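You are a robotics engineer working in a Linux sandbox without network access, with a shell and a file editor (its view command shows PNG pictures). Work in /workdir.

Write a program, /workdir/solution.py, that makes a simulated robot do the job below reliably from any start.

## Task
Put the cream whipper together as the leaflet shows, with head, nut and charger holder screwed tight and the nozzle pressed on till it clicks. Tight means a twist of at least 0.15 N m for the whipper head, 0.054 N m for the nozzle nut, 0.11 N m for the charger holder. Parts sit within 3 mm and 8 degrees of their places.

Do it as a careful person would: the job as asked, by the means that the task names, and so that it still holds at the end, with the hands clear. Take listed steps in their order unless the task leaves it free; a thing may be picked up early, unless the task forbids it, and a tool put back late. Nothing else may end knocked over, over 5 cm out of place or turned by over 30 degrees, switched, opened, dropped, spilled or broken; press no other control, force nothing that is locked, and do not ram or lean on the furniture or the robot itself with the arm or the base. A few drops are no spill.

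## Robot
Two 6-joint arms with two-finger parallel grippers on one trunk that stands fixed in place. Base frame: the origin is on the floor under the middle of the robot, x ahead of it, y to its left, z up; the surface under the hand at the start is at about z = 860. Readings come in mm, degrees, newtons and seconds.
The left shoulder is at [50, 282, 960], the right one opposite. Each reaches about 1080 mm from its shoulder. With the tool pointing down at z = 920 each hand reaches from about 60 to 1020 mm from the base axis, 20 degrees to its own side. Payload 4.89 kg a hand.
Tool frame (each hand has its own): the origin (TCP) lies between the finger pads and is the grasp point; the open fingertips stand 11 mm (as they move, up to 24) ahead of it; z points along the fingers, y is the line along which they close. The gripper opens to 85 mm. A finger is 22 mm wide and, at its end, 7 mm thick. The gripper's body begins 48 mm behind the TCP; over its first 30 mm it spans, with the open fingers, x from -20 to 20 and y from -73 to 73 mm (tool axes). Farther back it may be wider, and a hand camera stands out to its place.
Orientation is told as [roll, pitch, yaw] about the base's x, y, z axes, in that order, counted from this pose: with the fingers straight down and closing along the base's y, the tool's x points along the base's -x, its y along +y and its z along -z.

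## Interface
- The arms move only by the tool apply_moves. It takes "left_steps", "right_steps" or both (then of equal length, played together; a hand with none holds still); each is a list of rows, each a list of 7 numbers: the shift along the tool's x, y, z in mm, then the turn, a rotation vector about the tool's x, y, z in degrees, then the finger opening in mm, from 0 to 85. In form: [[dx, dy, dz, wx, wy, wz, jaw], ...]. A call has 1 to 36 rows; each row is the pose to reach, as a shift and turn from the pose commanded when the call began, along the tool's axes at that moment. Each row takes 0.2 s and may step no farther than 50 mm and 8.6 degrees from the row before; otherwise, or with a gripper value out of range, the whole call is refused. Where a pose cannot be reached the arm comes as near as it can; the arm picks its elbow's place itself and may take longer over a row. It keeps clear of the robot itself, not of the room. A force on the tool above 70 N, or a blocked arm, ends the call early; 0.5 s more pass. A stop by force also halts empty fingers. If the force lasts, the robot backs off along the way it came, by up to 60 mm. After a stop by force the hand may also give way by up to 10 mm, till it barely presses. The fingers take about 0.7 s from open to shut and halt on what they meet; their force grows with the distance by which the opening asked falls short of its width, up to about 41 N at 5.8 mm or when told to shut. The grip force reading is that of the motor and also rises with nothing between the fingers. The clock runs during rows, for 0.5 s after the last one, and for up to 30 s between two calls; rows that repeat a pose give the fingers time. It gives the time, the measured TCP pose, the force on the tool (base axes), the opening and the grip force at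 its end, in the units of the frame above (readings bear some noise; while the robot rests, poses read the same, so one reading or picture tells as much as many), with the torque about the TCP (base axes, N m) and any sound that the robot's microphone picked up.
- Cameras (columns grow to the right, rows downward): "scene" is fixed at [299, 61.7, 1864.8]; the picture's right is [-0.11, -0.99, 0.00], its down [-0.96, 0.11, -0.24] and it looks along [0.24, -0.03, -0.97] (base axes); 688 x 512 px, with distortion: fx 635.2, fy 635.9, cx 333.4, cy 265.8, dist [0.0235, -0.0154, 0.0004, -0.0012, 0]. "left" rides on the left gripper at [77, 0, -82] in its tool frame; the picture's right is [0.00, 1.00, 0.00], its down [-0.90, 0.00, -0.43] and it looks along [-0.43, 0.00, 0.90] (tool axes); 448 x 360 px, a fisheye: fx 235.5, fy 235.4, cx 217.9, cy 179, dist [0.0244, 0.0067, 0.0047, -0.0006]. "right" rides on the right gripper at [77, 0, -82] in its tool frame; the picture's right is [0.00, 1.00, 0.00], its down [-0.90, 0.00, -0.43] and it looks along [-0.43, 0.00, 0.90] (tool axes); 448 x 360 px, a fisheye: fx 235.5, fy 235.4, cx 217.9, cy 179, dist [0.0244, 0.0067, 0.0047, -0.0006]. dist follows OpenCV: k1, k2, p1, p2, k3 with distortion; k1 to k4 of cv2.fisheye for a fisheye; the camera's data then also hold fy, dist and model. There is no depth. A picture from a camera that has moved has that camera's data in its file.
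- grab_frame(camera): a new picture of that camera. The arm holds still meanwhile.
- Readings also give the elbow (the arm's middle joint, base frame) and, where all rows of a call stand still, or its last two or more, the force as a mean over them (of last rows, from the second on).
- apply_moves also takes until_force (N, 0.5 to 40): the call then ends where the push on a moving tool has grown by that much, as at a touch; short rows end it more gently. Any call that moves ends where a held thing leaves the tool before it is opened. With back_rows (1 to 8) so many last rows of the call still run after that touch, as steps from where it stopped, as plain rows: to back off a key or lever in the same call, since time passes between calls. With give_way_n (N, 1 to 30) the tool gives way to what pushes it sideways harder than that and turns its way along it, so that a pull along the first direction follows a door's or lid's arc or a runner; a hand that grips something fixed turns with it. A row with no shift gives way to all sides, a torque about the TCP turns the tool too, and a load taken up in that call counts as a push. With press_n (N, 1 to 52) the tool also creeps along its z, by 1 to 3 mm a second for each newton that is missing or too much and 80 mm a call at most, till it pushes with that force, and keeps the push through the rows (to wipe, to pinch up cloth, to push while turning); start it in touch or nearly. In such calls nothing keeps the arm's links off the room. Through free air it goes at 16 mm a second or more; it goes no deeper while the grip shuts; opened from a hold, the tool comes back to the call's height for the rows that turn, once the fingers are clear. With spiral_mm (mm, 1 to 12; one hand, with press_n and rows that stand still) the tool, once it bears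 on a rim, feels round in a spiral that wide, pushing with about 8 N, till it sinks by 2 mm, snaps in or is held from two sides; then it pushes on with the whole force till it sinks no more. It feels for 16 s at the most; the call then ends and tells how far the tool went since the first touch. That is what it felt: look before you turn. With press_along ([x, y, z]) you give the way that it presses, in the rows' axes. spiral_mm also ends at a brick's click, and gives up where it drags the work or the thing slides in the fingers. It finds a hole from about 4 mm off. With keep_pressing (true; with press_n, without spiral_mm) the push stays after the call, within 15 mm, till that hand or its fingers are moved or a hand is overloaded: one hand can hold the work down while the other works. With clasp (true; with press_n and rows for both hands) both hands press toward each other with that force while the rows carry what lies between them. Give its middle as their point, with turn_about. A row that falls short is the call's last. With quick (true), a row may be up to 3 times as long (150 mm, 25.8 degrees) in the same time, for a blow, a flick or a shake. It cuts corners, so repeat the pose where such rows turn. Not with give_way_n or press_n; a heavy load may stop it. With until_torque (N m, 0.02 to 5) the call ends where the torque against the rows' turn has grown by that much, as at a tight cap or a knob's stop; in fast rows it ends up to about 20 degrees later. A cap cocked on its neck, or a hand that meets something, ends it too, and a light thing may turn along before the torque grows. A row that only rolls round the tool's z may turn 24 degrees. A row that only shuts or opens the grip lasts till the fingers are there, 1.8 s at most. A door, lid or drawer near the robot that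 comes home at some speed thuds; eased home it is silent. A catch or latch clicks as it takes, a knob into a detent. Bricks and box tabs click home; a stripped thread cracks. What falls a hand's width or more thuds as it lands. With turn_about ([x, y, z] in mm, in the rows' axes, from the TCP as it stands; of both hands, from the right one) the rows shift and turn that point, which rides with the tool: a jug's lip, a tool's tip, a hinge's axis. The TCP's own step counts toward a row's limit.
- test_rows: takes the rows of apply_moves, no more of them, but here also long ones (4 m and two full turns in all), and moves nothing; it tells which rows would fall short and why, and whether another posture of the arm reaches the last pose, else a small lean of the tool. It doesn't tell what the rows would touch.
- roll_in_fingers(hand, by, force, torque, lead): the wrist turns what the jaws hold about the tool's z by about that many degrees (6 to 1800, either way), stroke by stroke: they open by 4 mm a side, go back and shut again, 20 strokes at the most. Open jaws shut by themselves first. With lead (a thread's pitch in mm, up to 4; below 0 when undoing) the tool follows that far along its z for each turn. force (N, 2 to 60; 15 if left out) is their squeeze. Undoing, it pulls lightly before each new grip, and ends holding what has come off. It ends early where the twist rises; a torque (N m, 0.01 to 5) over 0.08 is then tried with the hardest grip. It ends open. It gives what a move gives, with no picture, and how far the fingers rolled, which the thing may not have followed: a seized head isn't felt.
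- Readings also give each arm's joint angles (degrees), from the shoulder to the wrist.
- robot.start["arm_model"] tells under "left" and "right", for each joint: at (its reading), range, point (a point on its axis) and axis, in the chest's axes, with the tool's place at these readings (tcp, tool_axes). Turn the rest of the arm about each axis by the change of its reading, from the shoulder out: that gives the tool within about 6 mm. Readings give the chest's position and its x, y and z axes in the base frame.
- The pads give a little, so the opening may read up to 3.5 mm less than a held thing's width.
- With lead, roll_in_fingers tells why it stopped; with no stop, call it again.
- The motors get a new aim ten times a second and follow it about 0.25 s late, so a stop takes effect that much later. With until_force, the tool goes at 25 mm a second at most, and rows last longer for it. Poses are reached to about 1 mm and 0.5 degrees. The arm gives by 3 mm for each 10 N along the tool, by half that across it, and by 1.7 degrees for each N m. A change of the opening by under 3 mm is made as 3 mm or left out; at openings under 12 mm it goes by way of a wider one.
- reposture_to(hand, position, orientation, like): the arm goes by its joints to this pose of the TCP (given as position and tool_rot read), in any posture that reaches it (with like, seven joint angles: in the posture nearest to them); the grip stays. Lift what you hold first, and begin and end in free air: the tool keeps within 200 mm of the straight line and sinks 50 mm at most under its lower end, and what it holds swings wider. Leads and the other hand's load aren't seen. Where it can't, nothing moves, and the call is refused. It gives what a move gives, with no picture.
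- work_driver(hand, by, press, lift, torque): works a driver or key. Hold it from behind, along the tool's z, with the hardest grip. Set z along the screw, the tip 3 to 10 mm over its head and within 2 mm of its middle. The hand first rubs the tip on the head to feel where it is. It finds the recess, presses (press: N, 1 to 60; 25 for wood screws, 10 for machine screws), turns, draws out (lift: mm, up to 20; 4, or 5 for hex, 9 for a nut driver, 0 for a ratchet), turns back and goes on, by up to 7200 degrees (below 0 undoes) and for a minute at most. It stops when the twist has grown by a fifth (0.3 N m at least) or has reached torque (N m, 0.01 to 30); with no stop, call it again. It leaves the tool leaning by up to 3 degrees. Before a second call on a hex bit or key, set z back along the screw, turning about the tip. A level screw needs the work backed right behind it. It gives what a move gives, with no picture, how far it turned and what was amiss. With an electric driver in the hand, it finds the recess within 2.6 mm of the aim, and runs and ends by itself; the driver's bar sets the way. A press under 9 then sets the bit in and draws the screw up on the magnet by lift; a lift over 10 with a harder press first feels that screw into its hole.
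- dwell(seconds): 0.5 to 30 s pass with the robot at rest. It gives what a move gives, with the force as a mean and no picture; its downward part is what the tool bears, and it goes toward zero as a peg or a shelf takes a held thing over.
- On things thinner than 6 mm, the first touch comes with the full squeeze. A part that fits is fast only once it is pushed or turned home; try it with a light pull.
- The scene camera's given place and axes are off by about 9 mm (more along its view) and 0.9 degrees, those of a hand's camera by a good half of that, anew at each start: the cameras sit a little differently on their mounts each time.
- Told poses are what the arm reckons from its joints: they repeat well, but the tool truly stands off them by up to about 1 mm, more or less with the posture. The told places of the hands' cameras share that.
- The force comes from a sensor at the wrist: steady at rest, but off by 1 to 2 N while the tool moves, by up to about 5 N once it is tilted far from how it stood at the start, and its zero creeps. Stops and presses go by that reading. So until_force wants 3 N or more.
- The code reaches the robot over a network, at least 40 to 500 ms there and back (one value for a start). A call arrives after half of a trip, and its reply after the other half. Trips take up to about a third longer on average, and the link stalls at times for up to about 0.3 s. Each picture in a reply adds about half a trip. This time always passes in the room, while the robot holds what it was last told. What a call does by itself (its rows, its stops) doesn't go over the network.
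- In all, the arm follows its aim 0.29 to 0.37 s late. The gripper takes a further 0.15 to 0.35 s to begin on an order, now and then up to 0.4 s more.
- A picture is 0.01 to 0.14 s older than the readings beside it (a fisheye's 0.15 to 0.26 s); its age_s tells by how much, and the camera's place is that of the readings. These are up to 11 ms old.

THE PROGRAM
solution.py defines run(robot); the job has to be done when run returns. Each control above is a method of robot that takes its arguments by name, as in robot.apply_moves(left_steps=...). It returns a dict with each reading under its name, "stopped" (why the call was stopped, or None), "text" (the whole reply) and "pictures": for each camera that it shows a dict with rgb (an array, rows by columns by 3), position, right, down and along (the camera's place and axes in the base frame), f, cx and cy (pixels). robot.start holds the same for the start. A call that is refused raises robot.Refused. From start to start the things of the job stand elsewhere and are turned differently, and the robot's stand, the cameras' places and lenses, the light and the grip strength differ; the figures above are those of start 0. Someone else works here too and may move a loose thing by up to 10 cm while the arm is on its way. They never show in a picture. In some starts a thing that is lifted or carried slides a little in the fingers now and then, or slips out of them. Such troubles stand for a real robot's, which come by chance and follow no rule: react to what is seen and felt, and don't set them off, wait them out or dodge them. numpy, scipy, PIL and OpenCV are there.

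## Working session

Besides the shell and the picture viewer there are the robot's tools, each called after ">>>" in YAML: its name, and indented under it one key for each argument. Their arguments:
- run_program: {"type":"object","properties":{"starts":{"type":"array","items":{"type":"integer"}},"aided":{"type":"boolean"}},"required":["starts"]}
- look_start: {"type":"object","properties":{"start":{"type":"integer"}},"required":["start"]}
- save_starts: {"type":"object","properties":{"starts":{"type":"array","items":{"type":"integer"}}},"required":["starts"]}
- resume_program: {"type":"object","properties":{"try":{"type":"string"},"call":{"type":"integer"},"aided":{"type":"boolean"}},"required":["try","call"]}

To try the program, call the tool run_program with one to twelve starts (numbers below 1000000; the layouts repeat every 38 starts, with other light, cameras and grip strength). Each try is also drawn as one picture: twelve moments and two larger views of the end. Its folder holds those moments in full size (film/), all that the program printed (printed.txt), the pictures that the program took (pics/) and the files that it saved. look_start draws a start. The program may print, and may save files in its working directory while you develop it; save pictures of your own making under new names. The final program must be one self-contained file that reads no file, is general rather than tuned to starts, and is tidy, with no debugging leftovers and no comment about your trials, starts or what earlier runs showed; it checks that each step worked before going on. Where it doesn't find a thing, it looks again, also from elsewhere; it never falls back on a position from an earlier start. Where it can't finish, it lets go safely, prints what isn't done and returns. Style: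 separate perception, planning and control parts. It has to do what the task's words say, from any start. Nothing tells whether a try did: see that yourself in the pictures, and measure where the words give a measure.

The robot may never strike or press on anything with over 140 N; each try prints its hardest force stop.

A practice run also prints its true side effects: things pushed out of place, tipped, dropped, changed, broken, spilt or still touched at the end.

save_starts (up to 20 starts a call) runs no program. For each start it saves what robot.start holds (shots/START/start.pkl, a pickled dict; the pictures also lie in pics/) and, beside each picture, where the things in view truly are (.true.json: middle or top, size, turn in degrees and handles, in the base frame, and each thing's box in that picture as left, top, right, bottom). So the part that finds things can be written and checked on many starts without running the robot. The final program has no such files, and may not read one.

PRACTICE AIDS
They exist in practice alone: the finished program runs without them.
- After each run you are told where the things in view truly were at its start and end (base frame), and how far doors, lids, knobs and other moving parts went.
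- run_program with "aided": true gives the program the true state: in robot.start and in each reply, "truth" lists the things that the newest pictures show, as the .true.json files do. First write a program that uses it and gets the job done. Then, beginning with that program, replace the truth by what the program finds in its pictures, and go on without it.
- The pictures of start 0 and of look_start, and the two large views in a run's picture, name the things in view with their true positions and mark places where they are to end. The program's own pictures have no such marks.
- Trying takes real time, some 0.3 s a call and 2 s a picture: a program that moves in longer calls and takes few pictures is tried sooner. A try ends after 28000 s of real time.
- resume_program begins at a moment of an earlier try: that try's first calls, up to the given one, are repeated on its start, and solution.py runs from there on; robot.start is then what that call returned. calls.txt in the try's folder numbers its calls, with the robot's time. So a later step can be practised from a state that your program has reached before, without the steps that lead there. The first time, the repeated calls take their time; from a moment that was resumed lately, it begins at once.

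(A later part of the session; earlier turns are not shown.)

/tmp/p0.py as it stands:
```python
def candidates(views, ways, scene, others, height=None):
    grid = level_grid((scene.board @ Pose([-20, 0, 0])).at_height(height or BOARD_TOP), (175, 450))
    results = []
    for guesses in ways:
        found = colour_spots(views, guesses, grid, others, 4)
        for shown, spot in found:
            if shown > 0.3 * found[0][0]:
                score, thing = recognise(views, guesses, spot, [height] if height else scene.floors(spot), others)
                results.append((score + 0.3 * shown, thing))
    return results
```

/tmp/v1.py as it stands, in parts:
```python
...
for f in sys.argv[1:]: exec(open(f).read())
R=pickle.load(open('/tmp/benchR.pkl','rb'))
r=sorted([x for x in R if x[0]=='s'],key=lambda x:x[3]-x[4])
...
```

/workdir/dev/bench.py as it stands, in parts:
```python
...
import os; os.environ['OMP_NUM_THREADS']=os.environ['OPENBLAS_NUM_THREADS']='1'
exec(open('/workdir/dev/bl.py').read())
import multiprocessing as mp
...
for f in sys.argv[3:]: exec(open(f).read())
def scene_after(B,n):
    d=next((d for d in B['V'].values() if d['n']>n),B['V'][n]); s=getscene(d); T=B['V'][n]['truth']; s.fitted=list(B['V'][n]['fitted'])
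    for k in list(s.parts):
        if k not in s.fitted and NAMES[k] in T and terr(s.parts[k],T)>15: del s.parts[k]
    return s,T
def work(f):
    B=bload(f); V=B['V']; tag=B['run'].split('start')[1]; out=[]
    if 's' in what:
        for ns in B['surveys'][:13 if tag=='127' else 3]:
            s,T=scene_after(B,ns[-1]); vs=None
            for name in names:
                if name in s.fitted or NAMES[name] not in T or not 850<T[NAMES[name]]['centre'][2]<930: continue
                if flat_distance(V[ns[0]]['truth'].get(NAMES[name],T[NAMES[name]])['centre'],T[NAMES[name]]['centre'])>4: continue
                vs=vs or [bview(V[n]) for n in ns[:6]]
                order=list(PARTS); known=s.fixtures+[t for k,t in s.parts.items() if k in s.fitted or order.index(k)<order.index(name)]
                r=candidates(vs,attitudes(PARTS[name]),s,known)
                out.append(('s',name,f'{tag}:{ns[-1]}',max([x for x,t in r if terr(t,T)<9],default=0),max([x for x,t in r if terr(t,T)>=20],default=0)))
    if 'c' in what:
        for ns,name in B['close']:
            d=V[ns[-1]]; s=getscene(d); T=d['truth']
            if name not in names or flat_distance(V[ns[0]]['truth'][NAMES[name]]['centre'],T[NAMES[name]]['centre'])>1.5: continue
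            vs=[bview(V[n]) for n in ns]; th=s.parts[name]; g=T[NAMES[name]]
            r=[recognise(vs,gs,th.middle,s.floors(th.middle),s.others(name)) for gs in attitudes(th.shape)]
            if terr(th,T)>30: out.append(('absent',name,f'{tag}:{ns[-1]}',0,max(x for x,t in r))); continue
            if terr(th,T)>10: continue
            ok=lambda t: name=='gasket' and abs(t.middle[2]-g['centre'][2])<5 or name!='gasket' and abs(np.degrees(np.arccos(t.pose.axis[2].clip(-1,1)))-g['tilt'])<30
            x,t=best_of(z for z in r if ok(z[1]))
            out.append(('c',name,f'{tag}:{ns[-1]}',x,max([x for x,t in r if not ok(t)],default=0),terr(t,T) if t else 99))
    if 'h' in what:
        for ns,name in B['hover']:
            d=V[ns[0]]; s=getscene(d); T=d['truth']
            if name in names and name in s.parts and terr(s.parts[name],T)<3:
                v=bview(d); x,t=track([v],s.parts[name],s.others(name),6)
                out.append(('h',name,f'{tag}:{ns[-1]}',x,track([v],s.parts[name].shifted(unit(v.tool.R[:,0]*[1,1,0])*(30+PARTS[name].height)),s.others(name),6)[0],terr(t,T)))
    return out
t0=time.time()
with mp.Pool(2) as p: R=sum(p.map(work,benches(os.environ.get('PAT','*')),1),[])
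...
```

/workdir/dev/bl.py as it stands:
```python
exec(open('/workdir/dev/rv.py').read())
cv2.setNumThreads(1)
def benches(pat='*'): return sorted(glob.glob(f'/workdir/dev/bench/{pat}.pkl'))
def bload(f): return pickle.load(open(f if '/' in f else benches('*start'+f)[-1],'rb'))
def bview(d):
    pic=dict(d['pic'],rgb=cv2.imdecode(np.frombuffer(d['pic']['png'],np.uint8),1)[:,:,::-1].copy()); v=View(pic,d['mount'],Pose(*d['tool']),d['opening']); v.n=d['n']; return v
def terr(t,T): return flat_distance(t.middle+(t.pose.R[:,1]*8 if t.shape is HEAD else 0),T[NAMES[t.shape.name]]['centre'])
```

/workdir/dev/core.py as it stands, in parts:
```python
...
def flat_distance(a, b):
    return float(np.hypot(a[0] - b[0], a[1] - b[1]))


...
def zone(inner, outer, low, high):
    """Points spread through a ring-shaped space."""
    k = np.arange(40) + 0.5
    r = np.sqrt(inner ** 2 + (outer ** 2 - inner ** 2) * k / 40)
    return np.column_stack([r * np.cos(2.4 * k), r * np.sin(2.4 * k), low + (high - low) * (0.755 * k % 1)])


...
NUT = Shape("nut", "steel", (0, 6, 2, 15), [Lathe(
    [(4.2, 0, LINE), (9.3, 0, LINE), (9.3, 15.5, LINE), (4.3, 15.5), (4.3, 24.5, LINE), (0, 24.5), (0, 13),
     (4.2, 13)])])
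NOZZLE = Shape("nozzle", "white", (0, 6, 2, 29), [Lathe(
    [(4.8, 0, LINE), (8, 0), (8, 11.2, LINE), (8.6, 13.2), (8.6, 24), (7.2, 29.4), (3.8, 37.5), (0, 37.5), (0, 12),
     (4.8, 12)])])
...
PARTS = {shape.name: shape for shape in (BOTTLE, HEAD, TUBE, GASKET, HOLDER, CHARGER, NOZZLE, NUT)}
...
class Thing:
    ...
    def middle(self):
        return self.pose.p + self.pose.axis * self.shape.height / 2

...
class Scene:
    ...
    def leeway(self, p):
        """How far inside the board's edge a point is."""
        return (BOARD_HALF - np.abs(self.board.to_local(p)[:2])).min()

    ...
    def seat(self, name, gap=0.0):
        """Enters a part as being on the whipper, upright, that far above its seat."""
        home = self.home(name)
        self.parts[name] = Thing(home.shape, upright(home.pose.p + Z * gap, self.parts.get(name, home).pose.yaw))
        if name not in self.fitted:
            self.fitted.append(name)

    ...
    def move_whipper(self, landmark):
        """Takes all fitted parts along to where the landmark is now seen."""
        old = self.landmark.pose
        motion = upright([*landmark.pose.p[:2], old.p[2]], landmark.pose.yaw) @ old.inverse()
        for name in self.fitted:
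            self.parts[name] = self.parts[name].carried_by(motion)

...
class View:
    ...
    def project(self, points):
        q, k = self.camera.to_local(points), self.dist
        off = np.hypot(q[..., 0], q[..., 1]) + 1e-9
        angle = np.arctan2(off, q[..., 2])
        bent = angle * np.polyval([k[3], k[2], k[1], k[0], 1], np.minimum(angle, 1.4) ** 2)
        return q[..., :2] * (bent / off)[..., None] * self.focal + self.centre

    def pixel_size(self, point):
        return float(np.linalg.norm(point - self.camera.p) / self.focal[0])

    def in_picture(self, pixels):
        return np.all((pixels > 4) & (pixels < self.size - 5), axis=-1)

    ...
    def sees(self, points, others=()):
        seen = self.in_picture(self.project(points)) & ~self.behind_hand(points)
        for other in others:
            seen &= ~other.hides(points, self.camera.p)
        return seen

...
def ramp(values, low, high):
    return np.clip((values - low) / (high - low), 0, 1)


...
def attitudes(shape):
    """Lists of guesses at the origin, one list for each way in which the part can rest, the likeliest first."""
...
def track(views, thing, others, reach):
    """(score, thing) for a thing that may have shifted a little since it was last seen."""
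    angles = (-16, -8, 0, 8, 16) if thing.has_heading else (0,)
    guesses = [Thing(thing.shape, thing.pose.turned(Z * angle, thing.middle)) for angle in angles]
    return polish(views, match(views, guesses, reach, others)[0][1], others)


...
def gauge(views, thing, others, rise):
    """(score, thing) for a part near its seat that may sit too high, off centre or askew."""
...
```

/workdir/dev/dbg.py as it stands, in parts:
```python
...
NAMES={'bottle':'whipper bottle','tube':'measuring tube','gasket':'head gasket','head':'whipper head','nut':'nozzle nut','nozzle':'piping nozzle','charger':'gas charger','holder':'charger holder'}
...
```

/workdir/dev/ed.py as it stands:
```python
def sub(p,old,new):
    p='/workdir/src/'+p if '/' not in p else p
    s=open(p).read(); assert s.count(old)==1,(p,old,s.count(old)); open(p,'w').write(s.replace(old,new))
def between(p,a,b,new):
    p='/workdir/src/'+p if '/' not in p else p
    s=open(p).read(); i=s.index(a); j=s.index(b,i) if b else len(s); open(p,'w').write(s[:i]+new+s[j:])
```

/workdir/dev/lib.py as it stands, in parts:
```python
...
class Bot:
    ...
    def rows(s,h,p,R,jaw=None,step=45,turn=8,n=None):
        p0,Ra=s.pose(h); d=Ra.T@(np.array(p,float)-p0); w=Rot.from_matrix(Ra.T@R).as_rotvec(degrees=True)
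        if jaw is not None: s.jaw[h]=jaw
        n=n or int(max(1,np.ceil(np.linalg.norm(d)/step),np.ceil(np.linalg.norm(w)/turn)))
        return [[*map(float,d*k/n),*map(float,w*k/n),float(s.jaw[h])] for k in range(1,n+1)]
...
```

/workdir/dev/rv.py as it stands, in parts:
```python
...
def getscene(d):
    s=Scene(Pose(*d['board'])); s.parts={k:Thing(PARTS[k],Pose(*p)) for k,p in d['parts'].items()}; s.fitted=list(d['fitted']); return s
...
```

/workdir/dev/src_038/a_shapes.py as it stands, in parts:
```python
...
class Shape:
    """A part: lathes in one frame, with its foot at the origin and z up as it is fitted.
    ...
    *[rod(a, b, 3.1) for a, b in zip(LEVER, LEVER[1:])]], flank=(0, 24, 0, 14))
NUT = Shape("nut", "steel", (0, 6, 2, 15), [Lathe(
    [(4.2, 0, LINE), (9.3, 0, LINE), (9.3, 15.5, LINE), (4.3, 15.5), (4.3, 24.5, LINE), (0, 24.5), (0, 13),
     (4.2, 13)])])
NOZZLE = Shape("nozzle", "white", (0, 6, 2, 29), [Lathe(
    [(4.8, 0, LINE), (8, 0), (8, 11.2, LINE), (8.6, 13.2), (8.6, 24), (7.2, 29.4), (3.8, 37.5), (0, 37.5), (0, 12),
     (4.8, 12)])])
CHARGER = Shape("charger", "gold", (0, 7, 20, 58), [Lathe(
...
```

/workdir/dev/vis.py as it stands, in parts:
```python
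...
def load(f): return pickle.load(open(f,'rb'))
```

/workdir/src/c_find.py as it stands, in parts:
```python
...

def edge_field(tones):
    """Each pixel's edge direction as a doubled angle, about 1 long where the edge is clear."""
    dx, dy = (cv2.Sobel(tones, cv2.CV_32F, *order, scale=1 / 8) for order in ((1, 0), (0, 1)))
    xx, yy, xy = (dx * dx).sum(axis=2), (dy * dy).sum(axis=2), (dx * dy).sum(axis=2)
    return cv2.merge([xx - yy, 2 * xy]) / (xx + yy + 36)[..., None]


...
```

View /tmp/m.png

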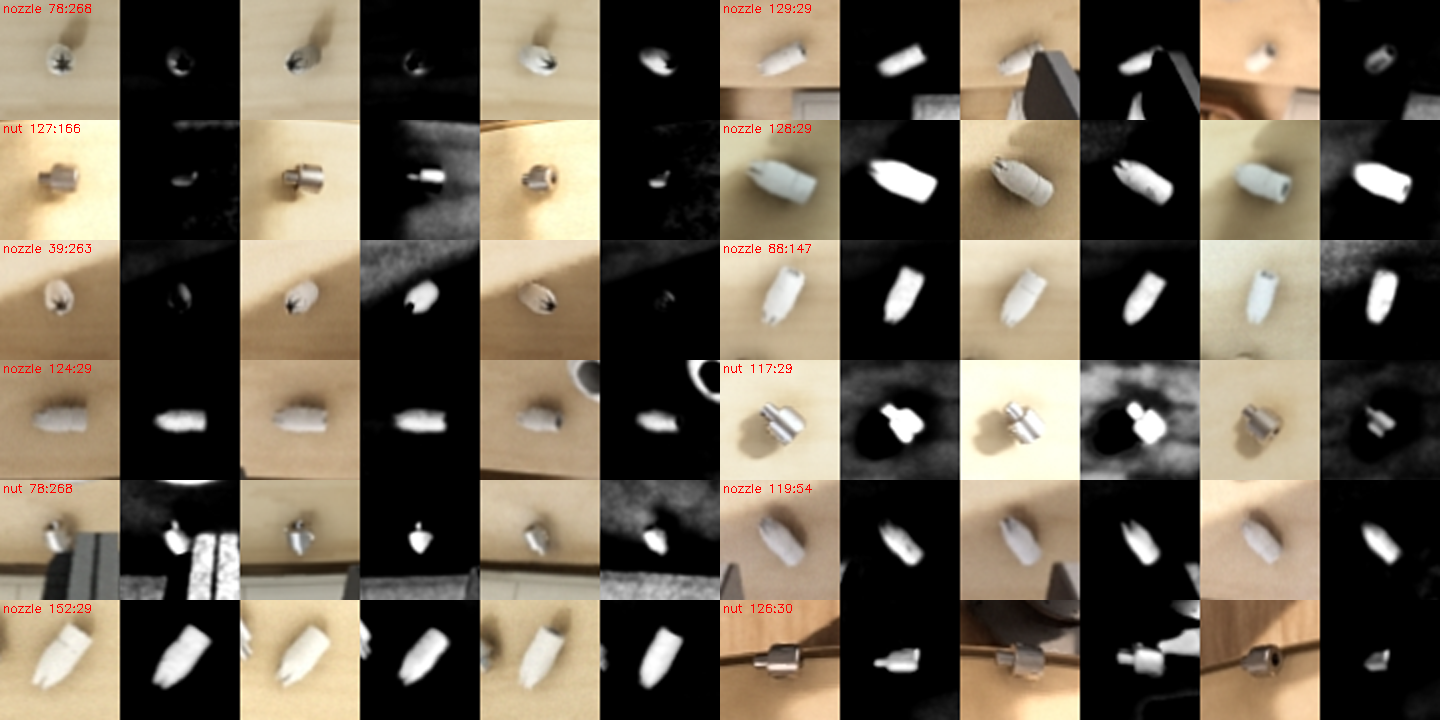

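```bash
cd /workdir && cat > /tmp/p1.py <<'EOF'
exec(open('/tmp/p0.py').read())
def tints(rgb):
    red, green, blue = cv2.split(np.log(cv2.GaussianBlur(rgb.astype(np.float32), (0, 0), 0.8) + 12))
    return np.array([red - blue, 2 * green - red - blue, (red + green + blue) / 3])
_cm=colour_maps
K=int(os.environ.get('K',61)); MIX=float(os.environ.get('MIX',0.5))
def colour_maps(rgb):
    m=_cm(rgb)
    warmer,limer,lighter=tints(rgb)-tints(cv2.medianBlur(rgb,K))
    odd=ramp(np.hypot(1.5*warmer,lighter),0.08,0.3)
    m['shiny']=odd*(MIX+(1-MIX)*m['steel'])
    m['pale']=ramp(-warmer,0.02,0.16)*ramp(lighter,-0.5,-0.1)*(MIX+(1-MIX)*m['white'])
    return m
NUT.colour='shiny'; NOZZLE.colour='pale'
EOF
cp /tmp/benchR.pkl /tmp/benchR0.pkl; sed -i 's#/tmp/benchR.pkl#/tmp/benchR0.pkl#' /tmp/v1.py; sed -i '1i import os' /tmp/v1.py; python3 /tmp/v1.py /tmp/p1.py >/dev/null; python3 dev/bench.py sch nut,nozzle /tmp/p1.py
```

```text
absent nozzle 1 true [0. 0. 0. 0.] false [0.07 0.07 0.07] wrong 1 56:362=0.00/0.07
absent nut 8 true [0. 0. 0. 0.] false [0.09 0.17 0.19] wrong 8 78:278=0.00/0.19 127:262=0.00/0.12 127:423=0.00/0.10 122:176=0.00/0.09 127:174=0.00/0.08
c nozzle 105 true [0.35 0.51 0.58 0.65] false [0.29 0.42 0.53] wrong 0 err [0.57 1.18 1.55] 56:383=0.64/0.47 56:403=0.35/0.17 82:496=0.71/0.53 83:552=0.37/0.17 51:512=0.48/0.26
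c nut 117 true [0.42 0.47 0.51 0.54] false [0.37 0.45 0.48] wrong 1 err [0.58 1.32 2.25] 86:260=0.45/0.48 129:214=0.49/0.46 53:163=0.46/0.42 57:211=0.50/0.45 56:210=0.42/0.36
h nozzle 105 true [0.33 0.39 0.52 0.6 ] false [0.03 0.18 0.23] wrong 0 err [0.64 1.43 2.6 ] 56:406=0.35/0.12 51:494=0.39/0.16 50:359=0.49/0.23 88:402=0.35/0.07 78:467=0.35/0.04
h nut 115 true [0.29 0.37 0.47 0.53] false [0.01 0.12 0.16] wrong 0 err [0.75 1.72 6.53] 127:332=0.35/0.12 114:167=0.37/0.08 56:164=0.48/0.16 47:248=0.45/0.13 47:295=0.44/0.11
s nozzle 96 true [0.   0.69 0.73 0.8 ] false [0.47 0.58 0.66] wrong 1 78:268=0.00/0.46 78:111=0.51/0.37 152:29=0.81/0.66 57:29=0.84/0.65 127:371=0.73/0.53
s nut 89 true [0.41 0.47 0.53 0.62] false [0.32 0.49 0.54] wrong 4 127:388=0.50/0.53 127:227=0.53/0.54 127:166=0.53/0.54 127:346=0.41/0.42 127:300=0.55/0.53
347s
```

View /tmp/m.png

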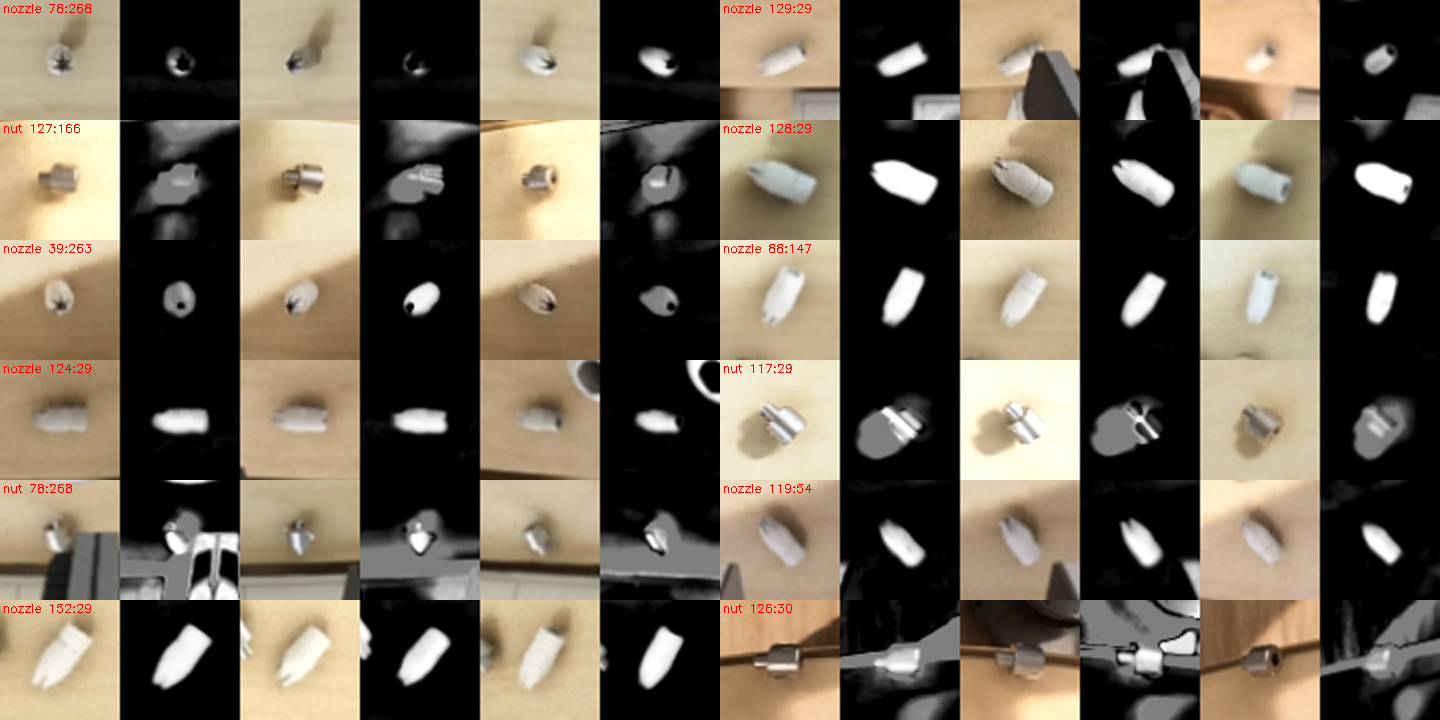

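```bash
cd /workdir && cat > /tmp/v2.py <<'EOF'
import os
src=open('/workdir/dev/bench.py').read()
exec(open('/workdir/dev/bl.py').read())
exec(src[src.index('def scene_after'):src.index('def work')])
for f in sys.argv[1:]: exec(open(f).read())
R=pickle.load(open('/tmp/benchR.pkl','rb'))
r=[x for x in R if x[0]=='s' and x[3]==0]+sorted([x for x in R if x[0]=='s' and x[1]=='nut'],key=lambda x:-x[4])
seen=set(); rows=[]
for x in r:
    tag,n=x[2].split(':'); n=int(n); name=x[1]
    if (tag,name) in seen: continue
    seen.add((tag,name))
    B=bload(tag); ns=next((ns for ns in B['surveys'] if ns[-1]==n),None)
    if ns is None: continue
    s,T=scene_after(B,n); vs=[bview(B['V'][k]) for k in ns[:6]]
    order=list(PARTS); known=s.fixtures+[t for k,t in s.parts.items() if k in s.fitted or order.index(k)<order.index(name)]
    c=sorted(candidates(vs,attitudes(PARTS[name]),s,known),key=lambda z:-z[0])
    print(name,x[2],' | '.join(f'{a:.2f} e{terr(t,T):.0f} lee{s.leeway(t.middle):.0f}{"S" if t.standing else "L"}' for a,t in c[:6]))
    t=next(t for a,t in c if terr(t,T)>20); c=t.middle
    vs=sorted([v for v in vs if v.sees(c[None])[0]],key=lambda v:v.pixel_size(c))[:2]
    row=[]
    for v in vs:
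        p=v.project(c); 
        a=cv2.getRectSubPix(v.rgb,(60,60),tuple(map(float,p)))
        m=cv2.getRectSubPix((v.colours[PARTS[x[1]].colour]*255).astype(np.uint8),(60,60),tuple(map(float,p)))
        row+=[a,cv2.merge([m]*3)]
    while len(row)<4: row.append(np.zeros((60,60,3),np.uint8))
    im=cv2.resize(np.hstack(row),None,fx=2,fy=2,interpolation=cv2.INTER_CUBIC); cv2.putText(im,f'{x[1]} {x[2]}',(2,12),0,.4,(255,0,0))
    rows.append(im)
    if len(rows)==10: break
cv2.imwrite('/tmp/m.png',np.hstack([np.vstack(rows[:5]),np.vstack(rows[5:])])[:,:,::-1])
EOF
python3 /tmp/v2.py /tmp/p1.py
```

```text
nozzle 78:268 0.46 e256 lee35S | 0.41 e261 lee33L | 0.33 e603 lee3L | 0.30 e239 lee12L | 0.29 e602 lee2S | 0.27 e239 lee7L
nut 127:166 0.54 e394 lee14L | 0.53 e1 lee44L | 0.45 e396 lee11S | 0.40 e4 lee44S | 0.34 e182 lee99L | 0.32 e221 lee-11L
nut 76:168 0.68 e1 lee49L | 0.60 e6 lee44S | 0.50 e676 lee17L | 0.49 e679 lee15S | 0.32 e454 lee113L | 0.24 e228 lee82L
nut 131:144 0.68 e1 lee75S | 0.56 e5 lee75L | 0.43 e375 lee-22L | 0.41 e383 lee-26S | 0.29 e119 lee78L | 0.29 e551 lee10S
nut 78:268 0.47 e2 lee35L | 0.46 e4 lee37S | 0.41 e259 lee76S | 0.37 e273 lee61L | 0.35 e255 lee76L | 0.31 e275 lee59S
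nut 56:29 0.62 e1 lee50L | 0.57 e3 lee52S | 0.40 e225 lee13S | 0.36 e225 lee13L | 0.29 e680 lee7S | 0.27 e258 lee7L
nut 122:29 0.64 e4 lee8S | 0.64 e0 lee10L | 0.39 e472 lee-27S | 0.34 e467 lee-30L | 0.27 e691 lee7S | 0.21 e699 lee-30L
nut 54:151 0.48 e1 lee42L | 0.39 e702 lee10L | 0.28 e709 lee7S | 0.24 e146 lee110L | 0.19 e147 lee112S | 0.19 e645 lee-32S
nut 117:29 0.51 e1 lee59L | 0.39 e5 lee62S | 0.39 e189 lee13S | 0.35 e186 lee18L | 0.24 e520 lee14S | 0.23 e295 lee118L
nut 124:29 0.62 e1 lee66L | 0.59 e3 lee70S | 0.39 e364 lee-27L | 0.31 e178 lee41L | 0.31 e155 lee42S | 0.31 e155 lee45L
```

View /tmp/m.png

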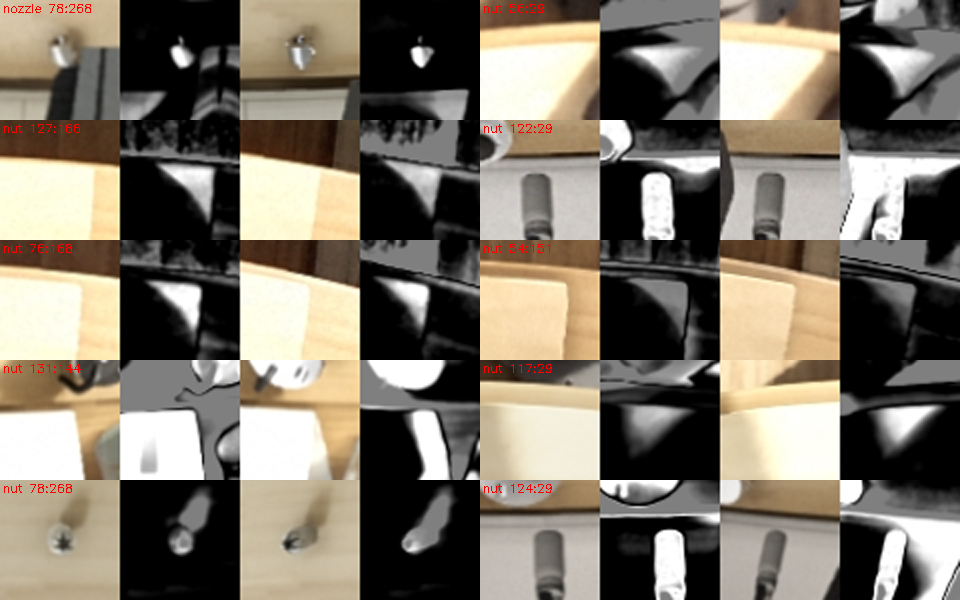

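```bash
cd /workdir && cat > /tmp/p2.py <<'EOF'
exec(open('/tmp/p0.py').read())
def tints(rgb):
    red, green, blue = cv2.split(np.log(cv2.GaussianBlur(rgb.astype(np.float32), (0, 0), 0.8) + 12))
    return np.array([red - blue, 2 * green - red - blue, (red + green + blue) / 3])
_cm=colour_maps
K=int(os.environ.get('K',61)); MIX=float(os.environ.get('MIX',0.5))
def colour_maps(rgb):
    m=_cm(rgb); own=tints(rgb); bg=tints(cv2.medianBlur(rgb,K))
    bars=[np.ones(s,np.uint8) for s in ((K,1),(1,K))]; im=cv2.merge(list(own))
    up,down=(np.minimum(*(cv2.morphologyEx(im,op,b) for b in bars)).transpose(2,0,1) for op in (cv2.MORPH_TOPHAT,cv2.MORPH_BLACKHAT))
    warmer,limer,lighter=np.clip(own-bg,-down,up)
    odd=ramp(np.hypot(1.5*warmer,lighter),0.08,0.3)
    m['shiny']=odd*(MIX+(1-MIX)*m['steel'])
    m['pale']=np.maximum(0.25*odd,ramp(-warmer,0.02,0.14)*ramp(lighter,-0.5,-0.1)*(MIX+(1-MIX)*m['white']))
    return m
NUT.colour='shiny'; NOZZLE.colour='pale'; NOZZLE.face=zone(3,7,2,26)
EOF
python3 dev/bench.py sch nut,nozzle /tmp/p2.py; python3 /tmp/v2.py /tmp/p2.py
```

```text
absent nozzle 1 true [0. 0. 0. 0.] false [0.07 0.07 0.07] wrong 1 56:362=0.00/0.07
absent nut 8 true [0. 0. 0. 0.] false [0.07 0.15 0.19] wrong 8 78:278=0.00/0.19 122:176=0.00/0.09 127:423=0.00/0.09 127:262=0.00/0.08 127:174=0.00/0.06
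c nozzle 105 true [0.37 0.51 0.59 0.64] false [0.29 0.41 0.52] wrong 0 err [0.57 1.18 1.55] 56:403=0.37/0.20 56:383=0.63/0.45 82:496=0.70/0.52 51:512=0.49/0.29 51:491=0.64/0.43
c nut 117 true [0.42 0.47 0.51 0.54] false [0.37 0.45 0.49] wrong 1 err [0.58 1.32 2.25] 86:260=0.45/0.48 129:214=0.49/0.46 53:163=0.46/0.42 56:210=0.42/0.36 57:211=0.50/0.45
h nozzle 105 true [0.29 0.37 0.52 0.59] false [0.03 0.18 0.21] wrong 0 err [0.64 1.47 8.82] 114:311=0.30/0.12 88:402=0.29/0.07 51:494=0.40/0.17 56:406=0.35/0.11 86:502=0.33/0.08
h nut 115 true [0.34 0.4  0.48 0.54] false [0.02 0.09 0.16] wrong 0 err [0.75 1.72 6.53] 127:332=0.35/0.08 56:164=0.47/0.16 114:167=0.39/0.07 47:295=0.41/0.08 47:248=0.42/0.08
s nozzle 96 true [0.52 0.69 0.73 0.8 ] false [0.44 0.56 0.62] wrong 0 78:268=0.52/0.42 78:111=0.54/0.38 152:29=0.80/0.62 43:29=0.73/0.52 124:29=0.71/0.50
s nut 89 true [0.39 0.48 0.52 0.62] false [0.32 0.4  0.47] wrong 0 127:371=0.39/0.33 56:201=0.45/0.36 78:268=0.51/0.41 127:212=0.48/0.34 124:29=0.62/0.47
299s
nut 124:29 0.62 e1 lee66L | 0.59 e3 lee70S | 0.47 e370 lee-28L | 0.36 e368 lee-30S | 0.27 e514 lee-27L | 0.24 e53 lee109L
nut 131:144 0.68 e1 lee75S | 0.57 e5 lee75L | 0.42 e223 lee-27L | 0.41 e375 lee-22L | 0.40 e383 lee-26S | 0.30 e228 lee-31S
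nut 78:268 0.51 e2 lee35L | 0.49 e4 lee37S | 0.41 e259 lee76S | 0.37 e273 lee61L | 0.35 e255 lee76L | 0.31 e275 lee60S
nut 133:29 0.66 e0 lee80L | 0.63 e4 lee79S | 0.41 e174 lee7L | 0.34 e175 lee11S | 0.31 e363 lee-31L | 0.29 e358 lee-25S
nut 122:29 0.66 e4 lee8S | 0.63 e0 lee10L | 0.39 e472 lee-31L | 0.35 e467 lee-25S | 0.23 e331 lee-28S | 0.22 e333 lee-28L
nut 116:29 0.53 e2 lee40L | 0.42 e6 lee41S | 0.38 e536 lee-20L | 0.25 e289 lee94L | 0.23 e301 lee80L | 0.23 e399 lee-15S
nut 77:110 0.59 e1 lee102L | 0.52 e3 lee99S | 0.37 e443 lee60L | 0.32 e448 lee57S | 0.22 e364 lee-27L | 0.20 e195 lee65L
nut 56:201 0.45 e0 lee126L | 0.44 e2 lee126S | 0.36 e168 lee44L | 0.26 e171 lee40S | 0.25 e182 lee-53L | 0.25 e148 lee66L
nut 80:142 0.68 e5 lee30S | 0.66 e2 lee30L | 0.36 e256 lee-15L | 0.32 e259 lee-17S | 0.29 e171 lee79L | 0.24 e165 lee87S
nut 83:29 0.65 e0 lee131L | 0.58 e4 lee127S | 0.36 e290 lee-29L | 0.33 e290 lee-23S | 0.24 e536 lee-31L | 0.24 e285 lee19L
```

```bash
cd /workdir && cp -r src dev/src_039 && cat dev/ed.py && python3 - <<'EOF'
import re
s=open('dev/bench.py').read()
s=s.replace("    return out\nt0","""    if 'n' in what:
        ns=sorted(V)
        for a,b in zip(ns,ns[1:]):
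            d=V[b]; T=d['truth']; f=list(d['fitted'])
            if V[a]['fitted']!=d['fitted'] or b-a>4 or d['load'] or V[a]['arm']!=d['arm'] or f[-1] not in ('nut','nozzle'): continue
            s=getscene(d)
            if terr(s.parts['head'],T)>4 or any(flat_distance(V[n]['pic']['position'],s.parts['head'].middle)>130 for n in (a,b)): continue
            vs=[bview(V[a]),bview(d)]; x,t=track(vs,s.landmark,s.on_landmark,6)
            if x<.3 or not all(v.in_picture(v.project(t.middle)) for v in vs): continue
            s.move_whipper(t); s.seat('nozzle'); *earlier,previous,newest=(s.parts[k] for k in s.fitted)
            x,t=gauge(vs,newest,earlier,9); y=track(vs,previous,earlier,3)[0]; on=NAMES['nozzle'] in T and abs(T[NAMES['nozzle']]['centre'][2]-1064)<8
            if on: out.append(('n','on',f'{tag}:{b}',x,max(.3,y-.08),abs(t.middle[2]-T[NAMES['nozzle']]['centre'][2])))
            elif abs(T.get(NAMES['nut'],{'centre':[0,0,0]})['centre'][2]-1040)<3: out.append(('n','off',f'{tag}:{b}',max(.3,y-.08),x))
    return out
t0""")
open('dev/bench.py','w').write(s)
EOF
python3 dev/bench.py n nozzle /tmp/p0.py; python3 dev/bench.py n nozzle /tmp/p2.py
```

```text
def sub(p,old,new):
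    p='/workdir/src/'+p if '/' not in p else p
    s=open(p).read(); assert s.count(old)==1,(p,old,s.count(old)); open(p,'w').write(s.replace(old,new))
def between(p,a,b,new):
    p='/workdir/src/'+p if '/' not in p else p
    s=open(p).read(); i=s.index(a); j=s.index(b,i) if b else len(s); open(p,'w').write(s[:i]+new+s[j:])
n off 92 true [0.3 0.3 0.3 0.3] false [0.15 0.23 0.27] wrong 0 83:552=0.30/0.26 83:568=0.30/0.23 114:269=0.31/0.24 128:332=0.34/0.27 152:300=0.30/0.22
n on 114 true [0.41 0.44 0.52 0.57] false [0.3  0.31 0.37] wrong 0 err [0.38 1.47 3.06] 118:349=0.41/0.30 41:343=0.42/0.30 86:545=0.43/0.30 118:353=0.43/0.30 126:334=0.43/0.30
39s
n off 92 true [0.3  0.3  0.3  0.31] false [0.12 0.19 0.28] wrong 0 83:552=0.33/0.28 56:379=0.31/0.25 82:494=0.31/0.23 53:264=0.30/0.20 129:327=0.30/0.20
n on 114 true [0.26 0.32 0.39 0.42] false [0.3  0.3  0.37] wrong 4 err [0.38 1.56 2.47] 118:351=0.26/0.30 118:349=0.27/0.30 118:353=0.27/0.30 56:426=0.28/0.30 56:428=0.31/0.30
47s
```

```bash
cd /workdir && sed -e "s/np.maximum(0.25\*odd,/np.maximum(odd*(0.25+0.75*m['white']),/" /tmp/p2.py > /tmp/p3.py && python3 dev/bench.py n nozzle /tmp/p3.py; sed -e "s/np.maximum(0.25\*odd,/np.maximum(np.maximum(odd*0.25,m['white']*(0.6+0.4*odd)),/" /tmp/p2.py > /tmp/p4.py && python3 dev/bench.py nsch nozzle /tmp/p4.py
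```

```text
n off 92 true [0.3  0.3  0.3  0.31] false [0.14 0.21 0.28] wrong 0 83:552=0.33/0.28 56:379=0.31/0.25 82:494=0.31/0.24 128:332=0.30/0.22 129:389=0.30/0.20
n on 114 true [0.31 0.34 0.45 0.49] false [0.3  0.3  0.37] wrong 0 err [0.38 1.71 2.47] 118:351=0.31/0.30 118:349=0.31/0.30 118:353=0.32/0.30 153:365=0.33/0.30 86:538=0.34/0.30
46s
absent nozzle 1 true [0. 0. 0. 0.] false [0.07 0.07 0.07] wrong 1 56:362=0.00/0.07
c nozzle 105 true [0.37 0.51 0.59 0.64] false [0.29 0.41 0.52] wrong 0 err [0.57 1.18 1.55] 56:403=0.37/0.22 56:383=0.63/0.45 82:496=0.70/0.52 51:512=0.49/0.29 51:491=0.64/0.43
h nozzle 105 true [0.33 0.39 0.52 0.6 ] false [0.03 0.18 0.21] wrong 0 err [0.64 1.47 2.33] 56:406=0.37/0.16 51:494=0.39/0.18 114:311=0.35/0.12 88:402=0.35/0.08 88:432=0.41/0.14
n off 92 true [0.3  0.3  0.3  0.31] false [0.14 0.21 0.28] wrong 0 83:552=0.33/0.28 128:332=0.30/0.25 56:379=0.31/0.24 82:494=0.31/0.24 123:283=0.30/0.21
n on 114 true [0.35 0.41 0.48 0.53] false [0.3  0.3  0.37] wrong 0 err [0.38 1.75 3.06] 41:343=0.35/0.30 118:349=0.37/0.30 118:351=0.38/0.30 118:353=0.38/0.30 39:408=0.41/0.30
s nozzle 96 true [0.52 0.69 0.73 0.8 ] false [0.44 0.56 0.62] wrong 0 78:268=0.52/0.43 78:111=0.54/0.38 152:29=0.80/0.62 124:29=0.71/0.52 43:29=0.73/0.52
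199s
```

```bash
cd /workdir && python3 dev/bench.py sch tube,charger,holder,head,gasket /tmp/p0.py > /tmp/base_others.txt; cat /tmp/base_others.txt
```

```text
Still running in the background as job /tmp/bash_jobs.1000/4797f7d0a1c1 (pid 8241).
```

```bash
cat /tmp/base_others.txt
```

```text
absent tube 4 true [0. 0. 0. 0.] false [0.1  0.19 0.2 ] wrong 4 119:39=0.00/0.20 129:39=0.00/0.14 76:40=0.00/0.07 124:59=0.00/0.02
c charger 42 true [0.63 0.65 0.71 0.73] false [0.24 0.3  0.34] wrong 0 err [0.58 1.06 1.28] 118:357=0.70/0.34 133:383=0.65/0.28 57:547=0.70/0.28 120:370=0.65/0.23 119:380=0.75/0.31
c gasket 60 true [0.81 0.83 0.87 0.88] false [0.32 0.53 0.63] wrong 0 err [0.45 0.91 1.07] 83:87=0.88/0.63 80:117=0.89/0.57 133:65=0.87/0.54 54:193=0.85/0.50 54:223=0.85/0.50
c head 59 true [0.   0.4  0.59 0.63] false [0.38 0.41 0.46] wrong 3 err [ 0.56 16.   99.  ] 76:251=0.00/0.37 76:316=0.00/0.37 76:284=0.00/0.36 116:122=0.44/0.29 46:123=0.56/0.40
c holder 101 true [0.4  0.46 0.53 0.6 ] false [0.16 0.21 0.26] wrong 0 err [0.58 1.62 2.03] 39:458=0.40/0.13 119:699=0.46/0.15 47:570=0.48/0.16 117:419=0.44/0.13 119:668=0.46/0.14
c tube 50 true [0.56 0.6  0.64 0.67] false [0.34 0.38 0.39] wrong 0 err [0.53 1.19 1.33] 120:38=0.56/0.34 76:81=0.62/0.36 125:59=0.68/0.39 77:60=0.64/0.34 114:39=0.60/0.29
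h charger 42 true [0.55 0.62 0.7  0.72] false [0.04 0.16 0.2 ] wrong 0 err [0.55 1.04 1.23] 78:531=0.68/0.16 116:387=0.72/0.20 133:386=0.66/0.11 83:663=0.55/0.00 131:387=0.72/0.14
h gasket 60 true [0.72 0.77 0.79 0.8 ] false [0.04 0.08 0.09] wrong 0 err [0.5  0.94 1.34] 77:257=0.77/0.07 120:68=0.76/0.04 77:227=0.79/0.07 77:193=0.79/0.07 114:71=0.78/0.05
h head 68 true [0.29 0.42 0.57 0.61] false [0.02 0.07 0.19] wrong 0 err [ 0.5   1.89 17.6 ] 76:255=0.29/0.07 76:287=0.29/0.07 39:170=0.38/0.03 52:486=0.41/0.05 47:620=0.52/0.13
h holder 100 true [0.36 0.44 0.52 0.57] false [0.02 0.12 0.21] wrong 0 err [0.86 1.56 2.61] 41:397=0.47/0.21 56:459=0.36/0.08 116:435=0.43/0.15 47:573=0.41/0.13 131:413=0.53/0.21
h tube 50 true [0.55 0.57 0.61 0.65] false [0.04 0.09 0.11] wrong 0 err [0.57 1.17 1.59] 152:42=0.56/0.07 115:62=0.55/0.06 52:43=0.59/0.09 77:63=0.58/0.07 114:42=0.60/0.09
s charger 99 true [0.58 0.76 0.84 0.88] false [0.23 0.37 0.41] wrong 0 133:180=0.67/0.36 133:29=0.72/0.33 57:29=0.81/0.34 54:151=0.81/0.34 117:183=0.86/0.36
s gasket 58 true [0.84 0.87 0.9  0.93] false [0.08 0.15 0.23] wrong 0 51:29=0.90/0.23 116:29=0.91/0.19 130:29=0.90/0.17 76:55=0.88/0.15 55:29=0.84/0.08
s head 68 true [0.5  0.62 0.72 0.76] false [0.43 0.5  0.54] wrong 0 116:29=0.50/0.42 127:29=0.55/0.44 50:30=0.61/0.48 88:29=0.62/0.48 126:30=0.62/0.47
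s holder 102 true [0.45 0.56 0.69 0.75] false [0.27 0.39 0.45] wrong 0 77:31=0.57/0.41 117:183=0.45/0.29 117:29=0.50/0.33 77:110=0.55/0.37 116:29=0.56/0.35
s tube 51 true [0.66 0.7  0.78 0.83] false [0.37 0.45 0.49] wrong 0 122:29=0.66/0.43 46:29=0.72/0.42 57:29=0.78/0.47 80:62=0.69/0.38 133:29=0.80/0.49
904s
```

```bash
cd /workdir && python3 - <<'EOF'
exec(open('dev/ed.py').read())
between('c_find.py','def colour_maps','def edge_field','''def tints(rgb):
    """How warm, how lime and how light each pixel is, on a log scale."""
    red, green, blue = cv2.split(np.log(cv2.GaussianBlur(rgb.astype(np.float32), (0, 0), 0.8) + 12))
    return cv2.merge([red - blue, 2 * green - red - blue, (red + green + blue) / 3])


def contrasts(rgb, size=61):
    """By how much the tints of small patches exceed those of their surroundings."""
    own, bars = tints(rgb), [np.ones(shape, np.uint8) for shape in ((size, 1), (1, size))]
    above, below = (np.minimum(*(cv2.morphologyEx(own, kind, bar) for bar in bars))
                    for kind in (cv2.MORPH_TOPHAT, cv2.MORPH_BLACKHAT))
    return np.clip(own - tints(cv2.medianBlur(np.ascontiguousarray(rgb, np.uint8), size)), -below, above)


def colour_maps(rgb):
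    """For each colour, how much each pixel looks like it and unlike the wood, from 0 to 1.

    Small parts take on the tint of the light and of the wood, so any contrast with their surroundings counts too.
    """
    (warm, lime, light), (warmer, _, lighter) = cv2.split(tints(rgb)), cv2.split(contrasts(rgb))
    wood = (warm > 0.12) & (lime > 0) & (light > np.median(light)) | (light == light.max())
    pale = 1 - warm / max(np.median(warm[wood]), 0.12)
    lime, light = lime - np.median(lime[wood]), light - np.median(light[wood])
    white = ramp(pale, 0.1, 0.85) * ramp(light, -0.5, 0.0) * ramp(-lime, -0.02, 0.07)
    steel = ramp(pale, 0.0, 0.7) * ramp(light, -1.2, -0.6) * ramp(-lime, -0.02, 0.07)
    whiter = ramp(-warmer, 0.02, 0.14) * ramp(lighter, -0.5, -0.1)
    unlike = ramp(np.hypot(1.5 * warmer, lighter), 0.08, 0.3)
    return {"red": ramp(-lime, 0.15, 0.45), "gold": ramp(lime, 0.06, 0.22),
            "black": ramp(pale, -0.3, 0.3) * ramp(-light, 0.4, 0.9),
            "white": white, "small white": np.max([white, 0.6 * whiter, 0.25 * unlike], axis=0),
            "steel": steel, "small steel": unlike * (1 + steel) / 2}


''')
sub('a_shapes.py','Shape("nut", "steel"','Shape("nut", "small steel"')
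sub('a_shapes.py','Shape("nozzle", "white", (0, 6, 2, 29)','Shape("nozzle", "small white", (3, 7, 2, 26)')
sub('a_shapes.py','''     (4.8, 12)])])''','''     (4.8, 12)])], flank=(0, 6, 2, 29))''')
EOF
python3 dev/build.py dbg.py log.py; cp /tmp/benchR.pkl /tmp/benchR1.pkl; sed -e "s/x\[1\]=='nut'\],key=lambda x:-x\[4\]/x[1] in ('head','holder')],key=lambda x:x[3]-x[4]/; s/\"S\" if t.standing else \"L\"/\"S\" if t.standing else \"U\" if t.upside_down else \"L\"/; s#benchR.pkl#benchR1.pkl#; s/(60,60)/(90,90)/g; s/(60,60,3)/(90,90,3)/; s/fx=2,fy=2/fx=1.3,fy=1.3/" /tmp/v2.py > /tmp/v3.py; python3 /tmp/v3.py /tmp/p0.py; python3 dev/bench.py nsch nozzle /tmp/p0.py
```

```text
head 116:29 0.50 e0 lee44S | 0.42 e223 lee50L | 0.41 e230 lee46U | 0.37 e438 lee-30U | 0.35 e15 lee55U | 0.34 e359 lee30L
head 127:29 0.55 e1 lee63S | 0.44 e195 lee36U | 0.43 e10 lee70U | 0.36 e190 lee39L | 0.36 e3 lee61L | 0.35 e105 lee-29S
head 50:30 0.61 e0 lee36S | 0.48 e132 lee96L | 0.44 e132 lee98U | 0.42 e5 lee46U | 0.42 e5 lee44L | 0.36 e146 lee101S
head 88:29 0.62 e0 lee34S | 0.49 e10 lee36L | 0.48 e148 lee105L | 0.46 e12 lee44U | 0.44 e138 lee95U | 0.40 e142 lee97S
head 126:30 0.62 e1 lee48S | 0.47 e148 lee118L | 0.47 e9 lee57U | 0.45 e4 lee53L | 0.45 e139 lee119U | 0.39 e143 lee113S
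holder 77:31 0.57 e1 lee33L | 0.41 e116 lee-33S | 0.22 e18 lee47S | 0.17 e314 lee-38L | 0.16 e138 lee-36L
holder 117:183 0.45 e2 lee29L | 0.29 e402 lee-23L | 0.24 e284 lee-45L | 0.22 e130 lee-19L | 0.14 e26 lee10S | 0.09 e400 lee2S
head 133:29 0.67 e0 lee46S | 0.50 e324 lee80L | 0.49 e323 lee71U | 0.48 e2 lee57U | 0.44 e2 lee47L | 0.40 e321 lee69S
head 57:29 0.66 e1 lee46S | 0.47 e316 lee79L | 0.45 e328 lee72U | 0.45 e10 lee46U | 0.42 e1 lee50L | 0.37 e322 lee67S
head 76:55 0.74 e0 lee104S | 0.54 e134 lee101L | 0.52 e9 lee105U | 0.51 e3 lee109L | 0.40 e134 lee96U | 0.39 e138 lee103S
absent nozzle 1 true [0. 0. 0. 0.] false [0.1 0.1 0.1] wrong 1 56:362=0.00/0.10
c nozzle 105 true [0.38 0.51 0.57 0.63] false [0.28 0.4  0.51] wrong 0 err [0.57 1.18 1.55] 56:403=0.38/0.25 82:496=0.70/0.51 56:383=0.63/0.44 51:512=0.48/0.28 51:491=0.62/0.41
h nozzle 105 true [0.34 0.42 0.51 0.58] false [0.03 0.19 0.26] wrong 0 err [0.64 1.47 2.33] 56:406=0.40/0.21 51:494=0.40/0.19 88:432=0.51/0.26 114:311=0.41/0.13 57:469=0.50/0.21
n off 92 true [0.3  0.3  0.3  0.31] false [0.15 0.22 0.28] wrong 0 128:332=0.30/0.28 83:552=0.33/0.28 152:300=0.30/0.23 123:283=0.30/0.22 114:269=0.30/0.22
n on 114 true [0.4  0.44 0.52 0.56] false [0.3  0.3  0.37] wrong 0 err [0.38 1.73 3.06] 41:343=0.40/0.30 116:378=0.42/0.30 118:349=0.42/0.30 39:406=0.43/0.30 126:334=0.43/0.30
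s nozzle 96 true [0.51 0.65 0.69 0.78] false [0.43 0.55 0.6 ] wrong 0 78:268=0.51/0.43 78:111=0.52/0.37 124:29=0.67/0.51 43:29=0.69/0.49 52:29=0.74/0.53
210s
```

View /tmp/m.png

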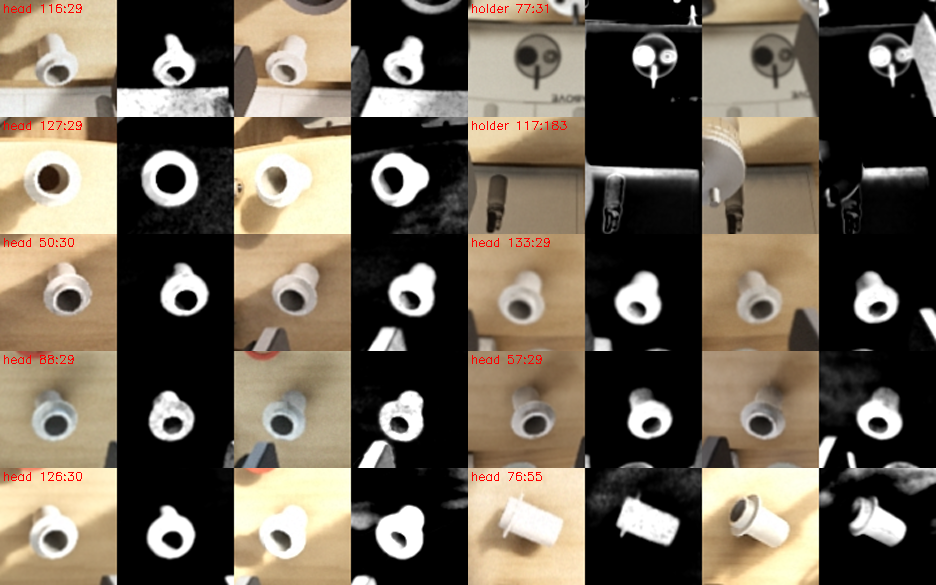

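```bash
cd /workdir && (cat /tmp/p0.py; echo 'PARTS = {shape.name: shape for shape in (BOTTLE, GASKET, TUBE, HEAD, HOLDER, CHARGER, NOZZLE, NUT)}') > /tmp/p5.py; python3 dev/bench.py s tube,head /tmp/p5.py
```

```text
s head 68 true [0.5  0.62 0.72 0.76] false [0.3  0.39 0.44] wrong 0 116:29=0.50/0.37 127:29=0.55/0.35 126:30=0.62/0.37 50:30=0.61/0.34 117:29=0.68/0.40
s tube 51 true [0.66 0.7  0.78 0.83] false [0.4  0.48 0.53] wrong 0 122:29=0.66/0.52 46:29=0.72/0.53 57:29=0.78/0.47 129:54=0.67/0.37 133:29=0.80/0.49
423s
```

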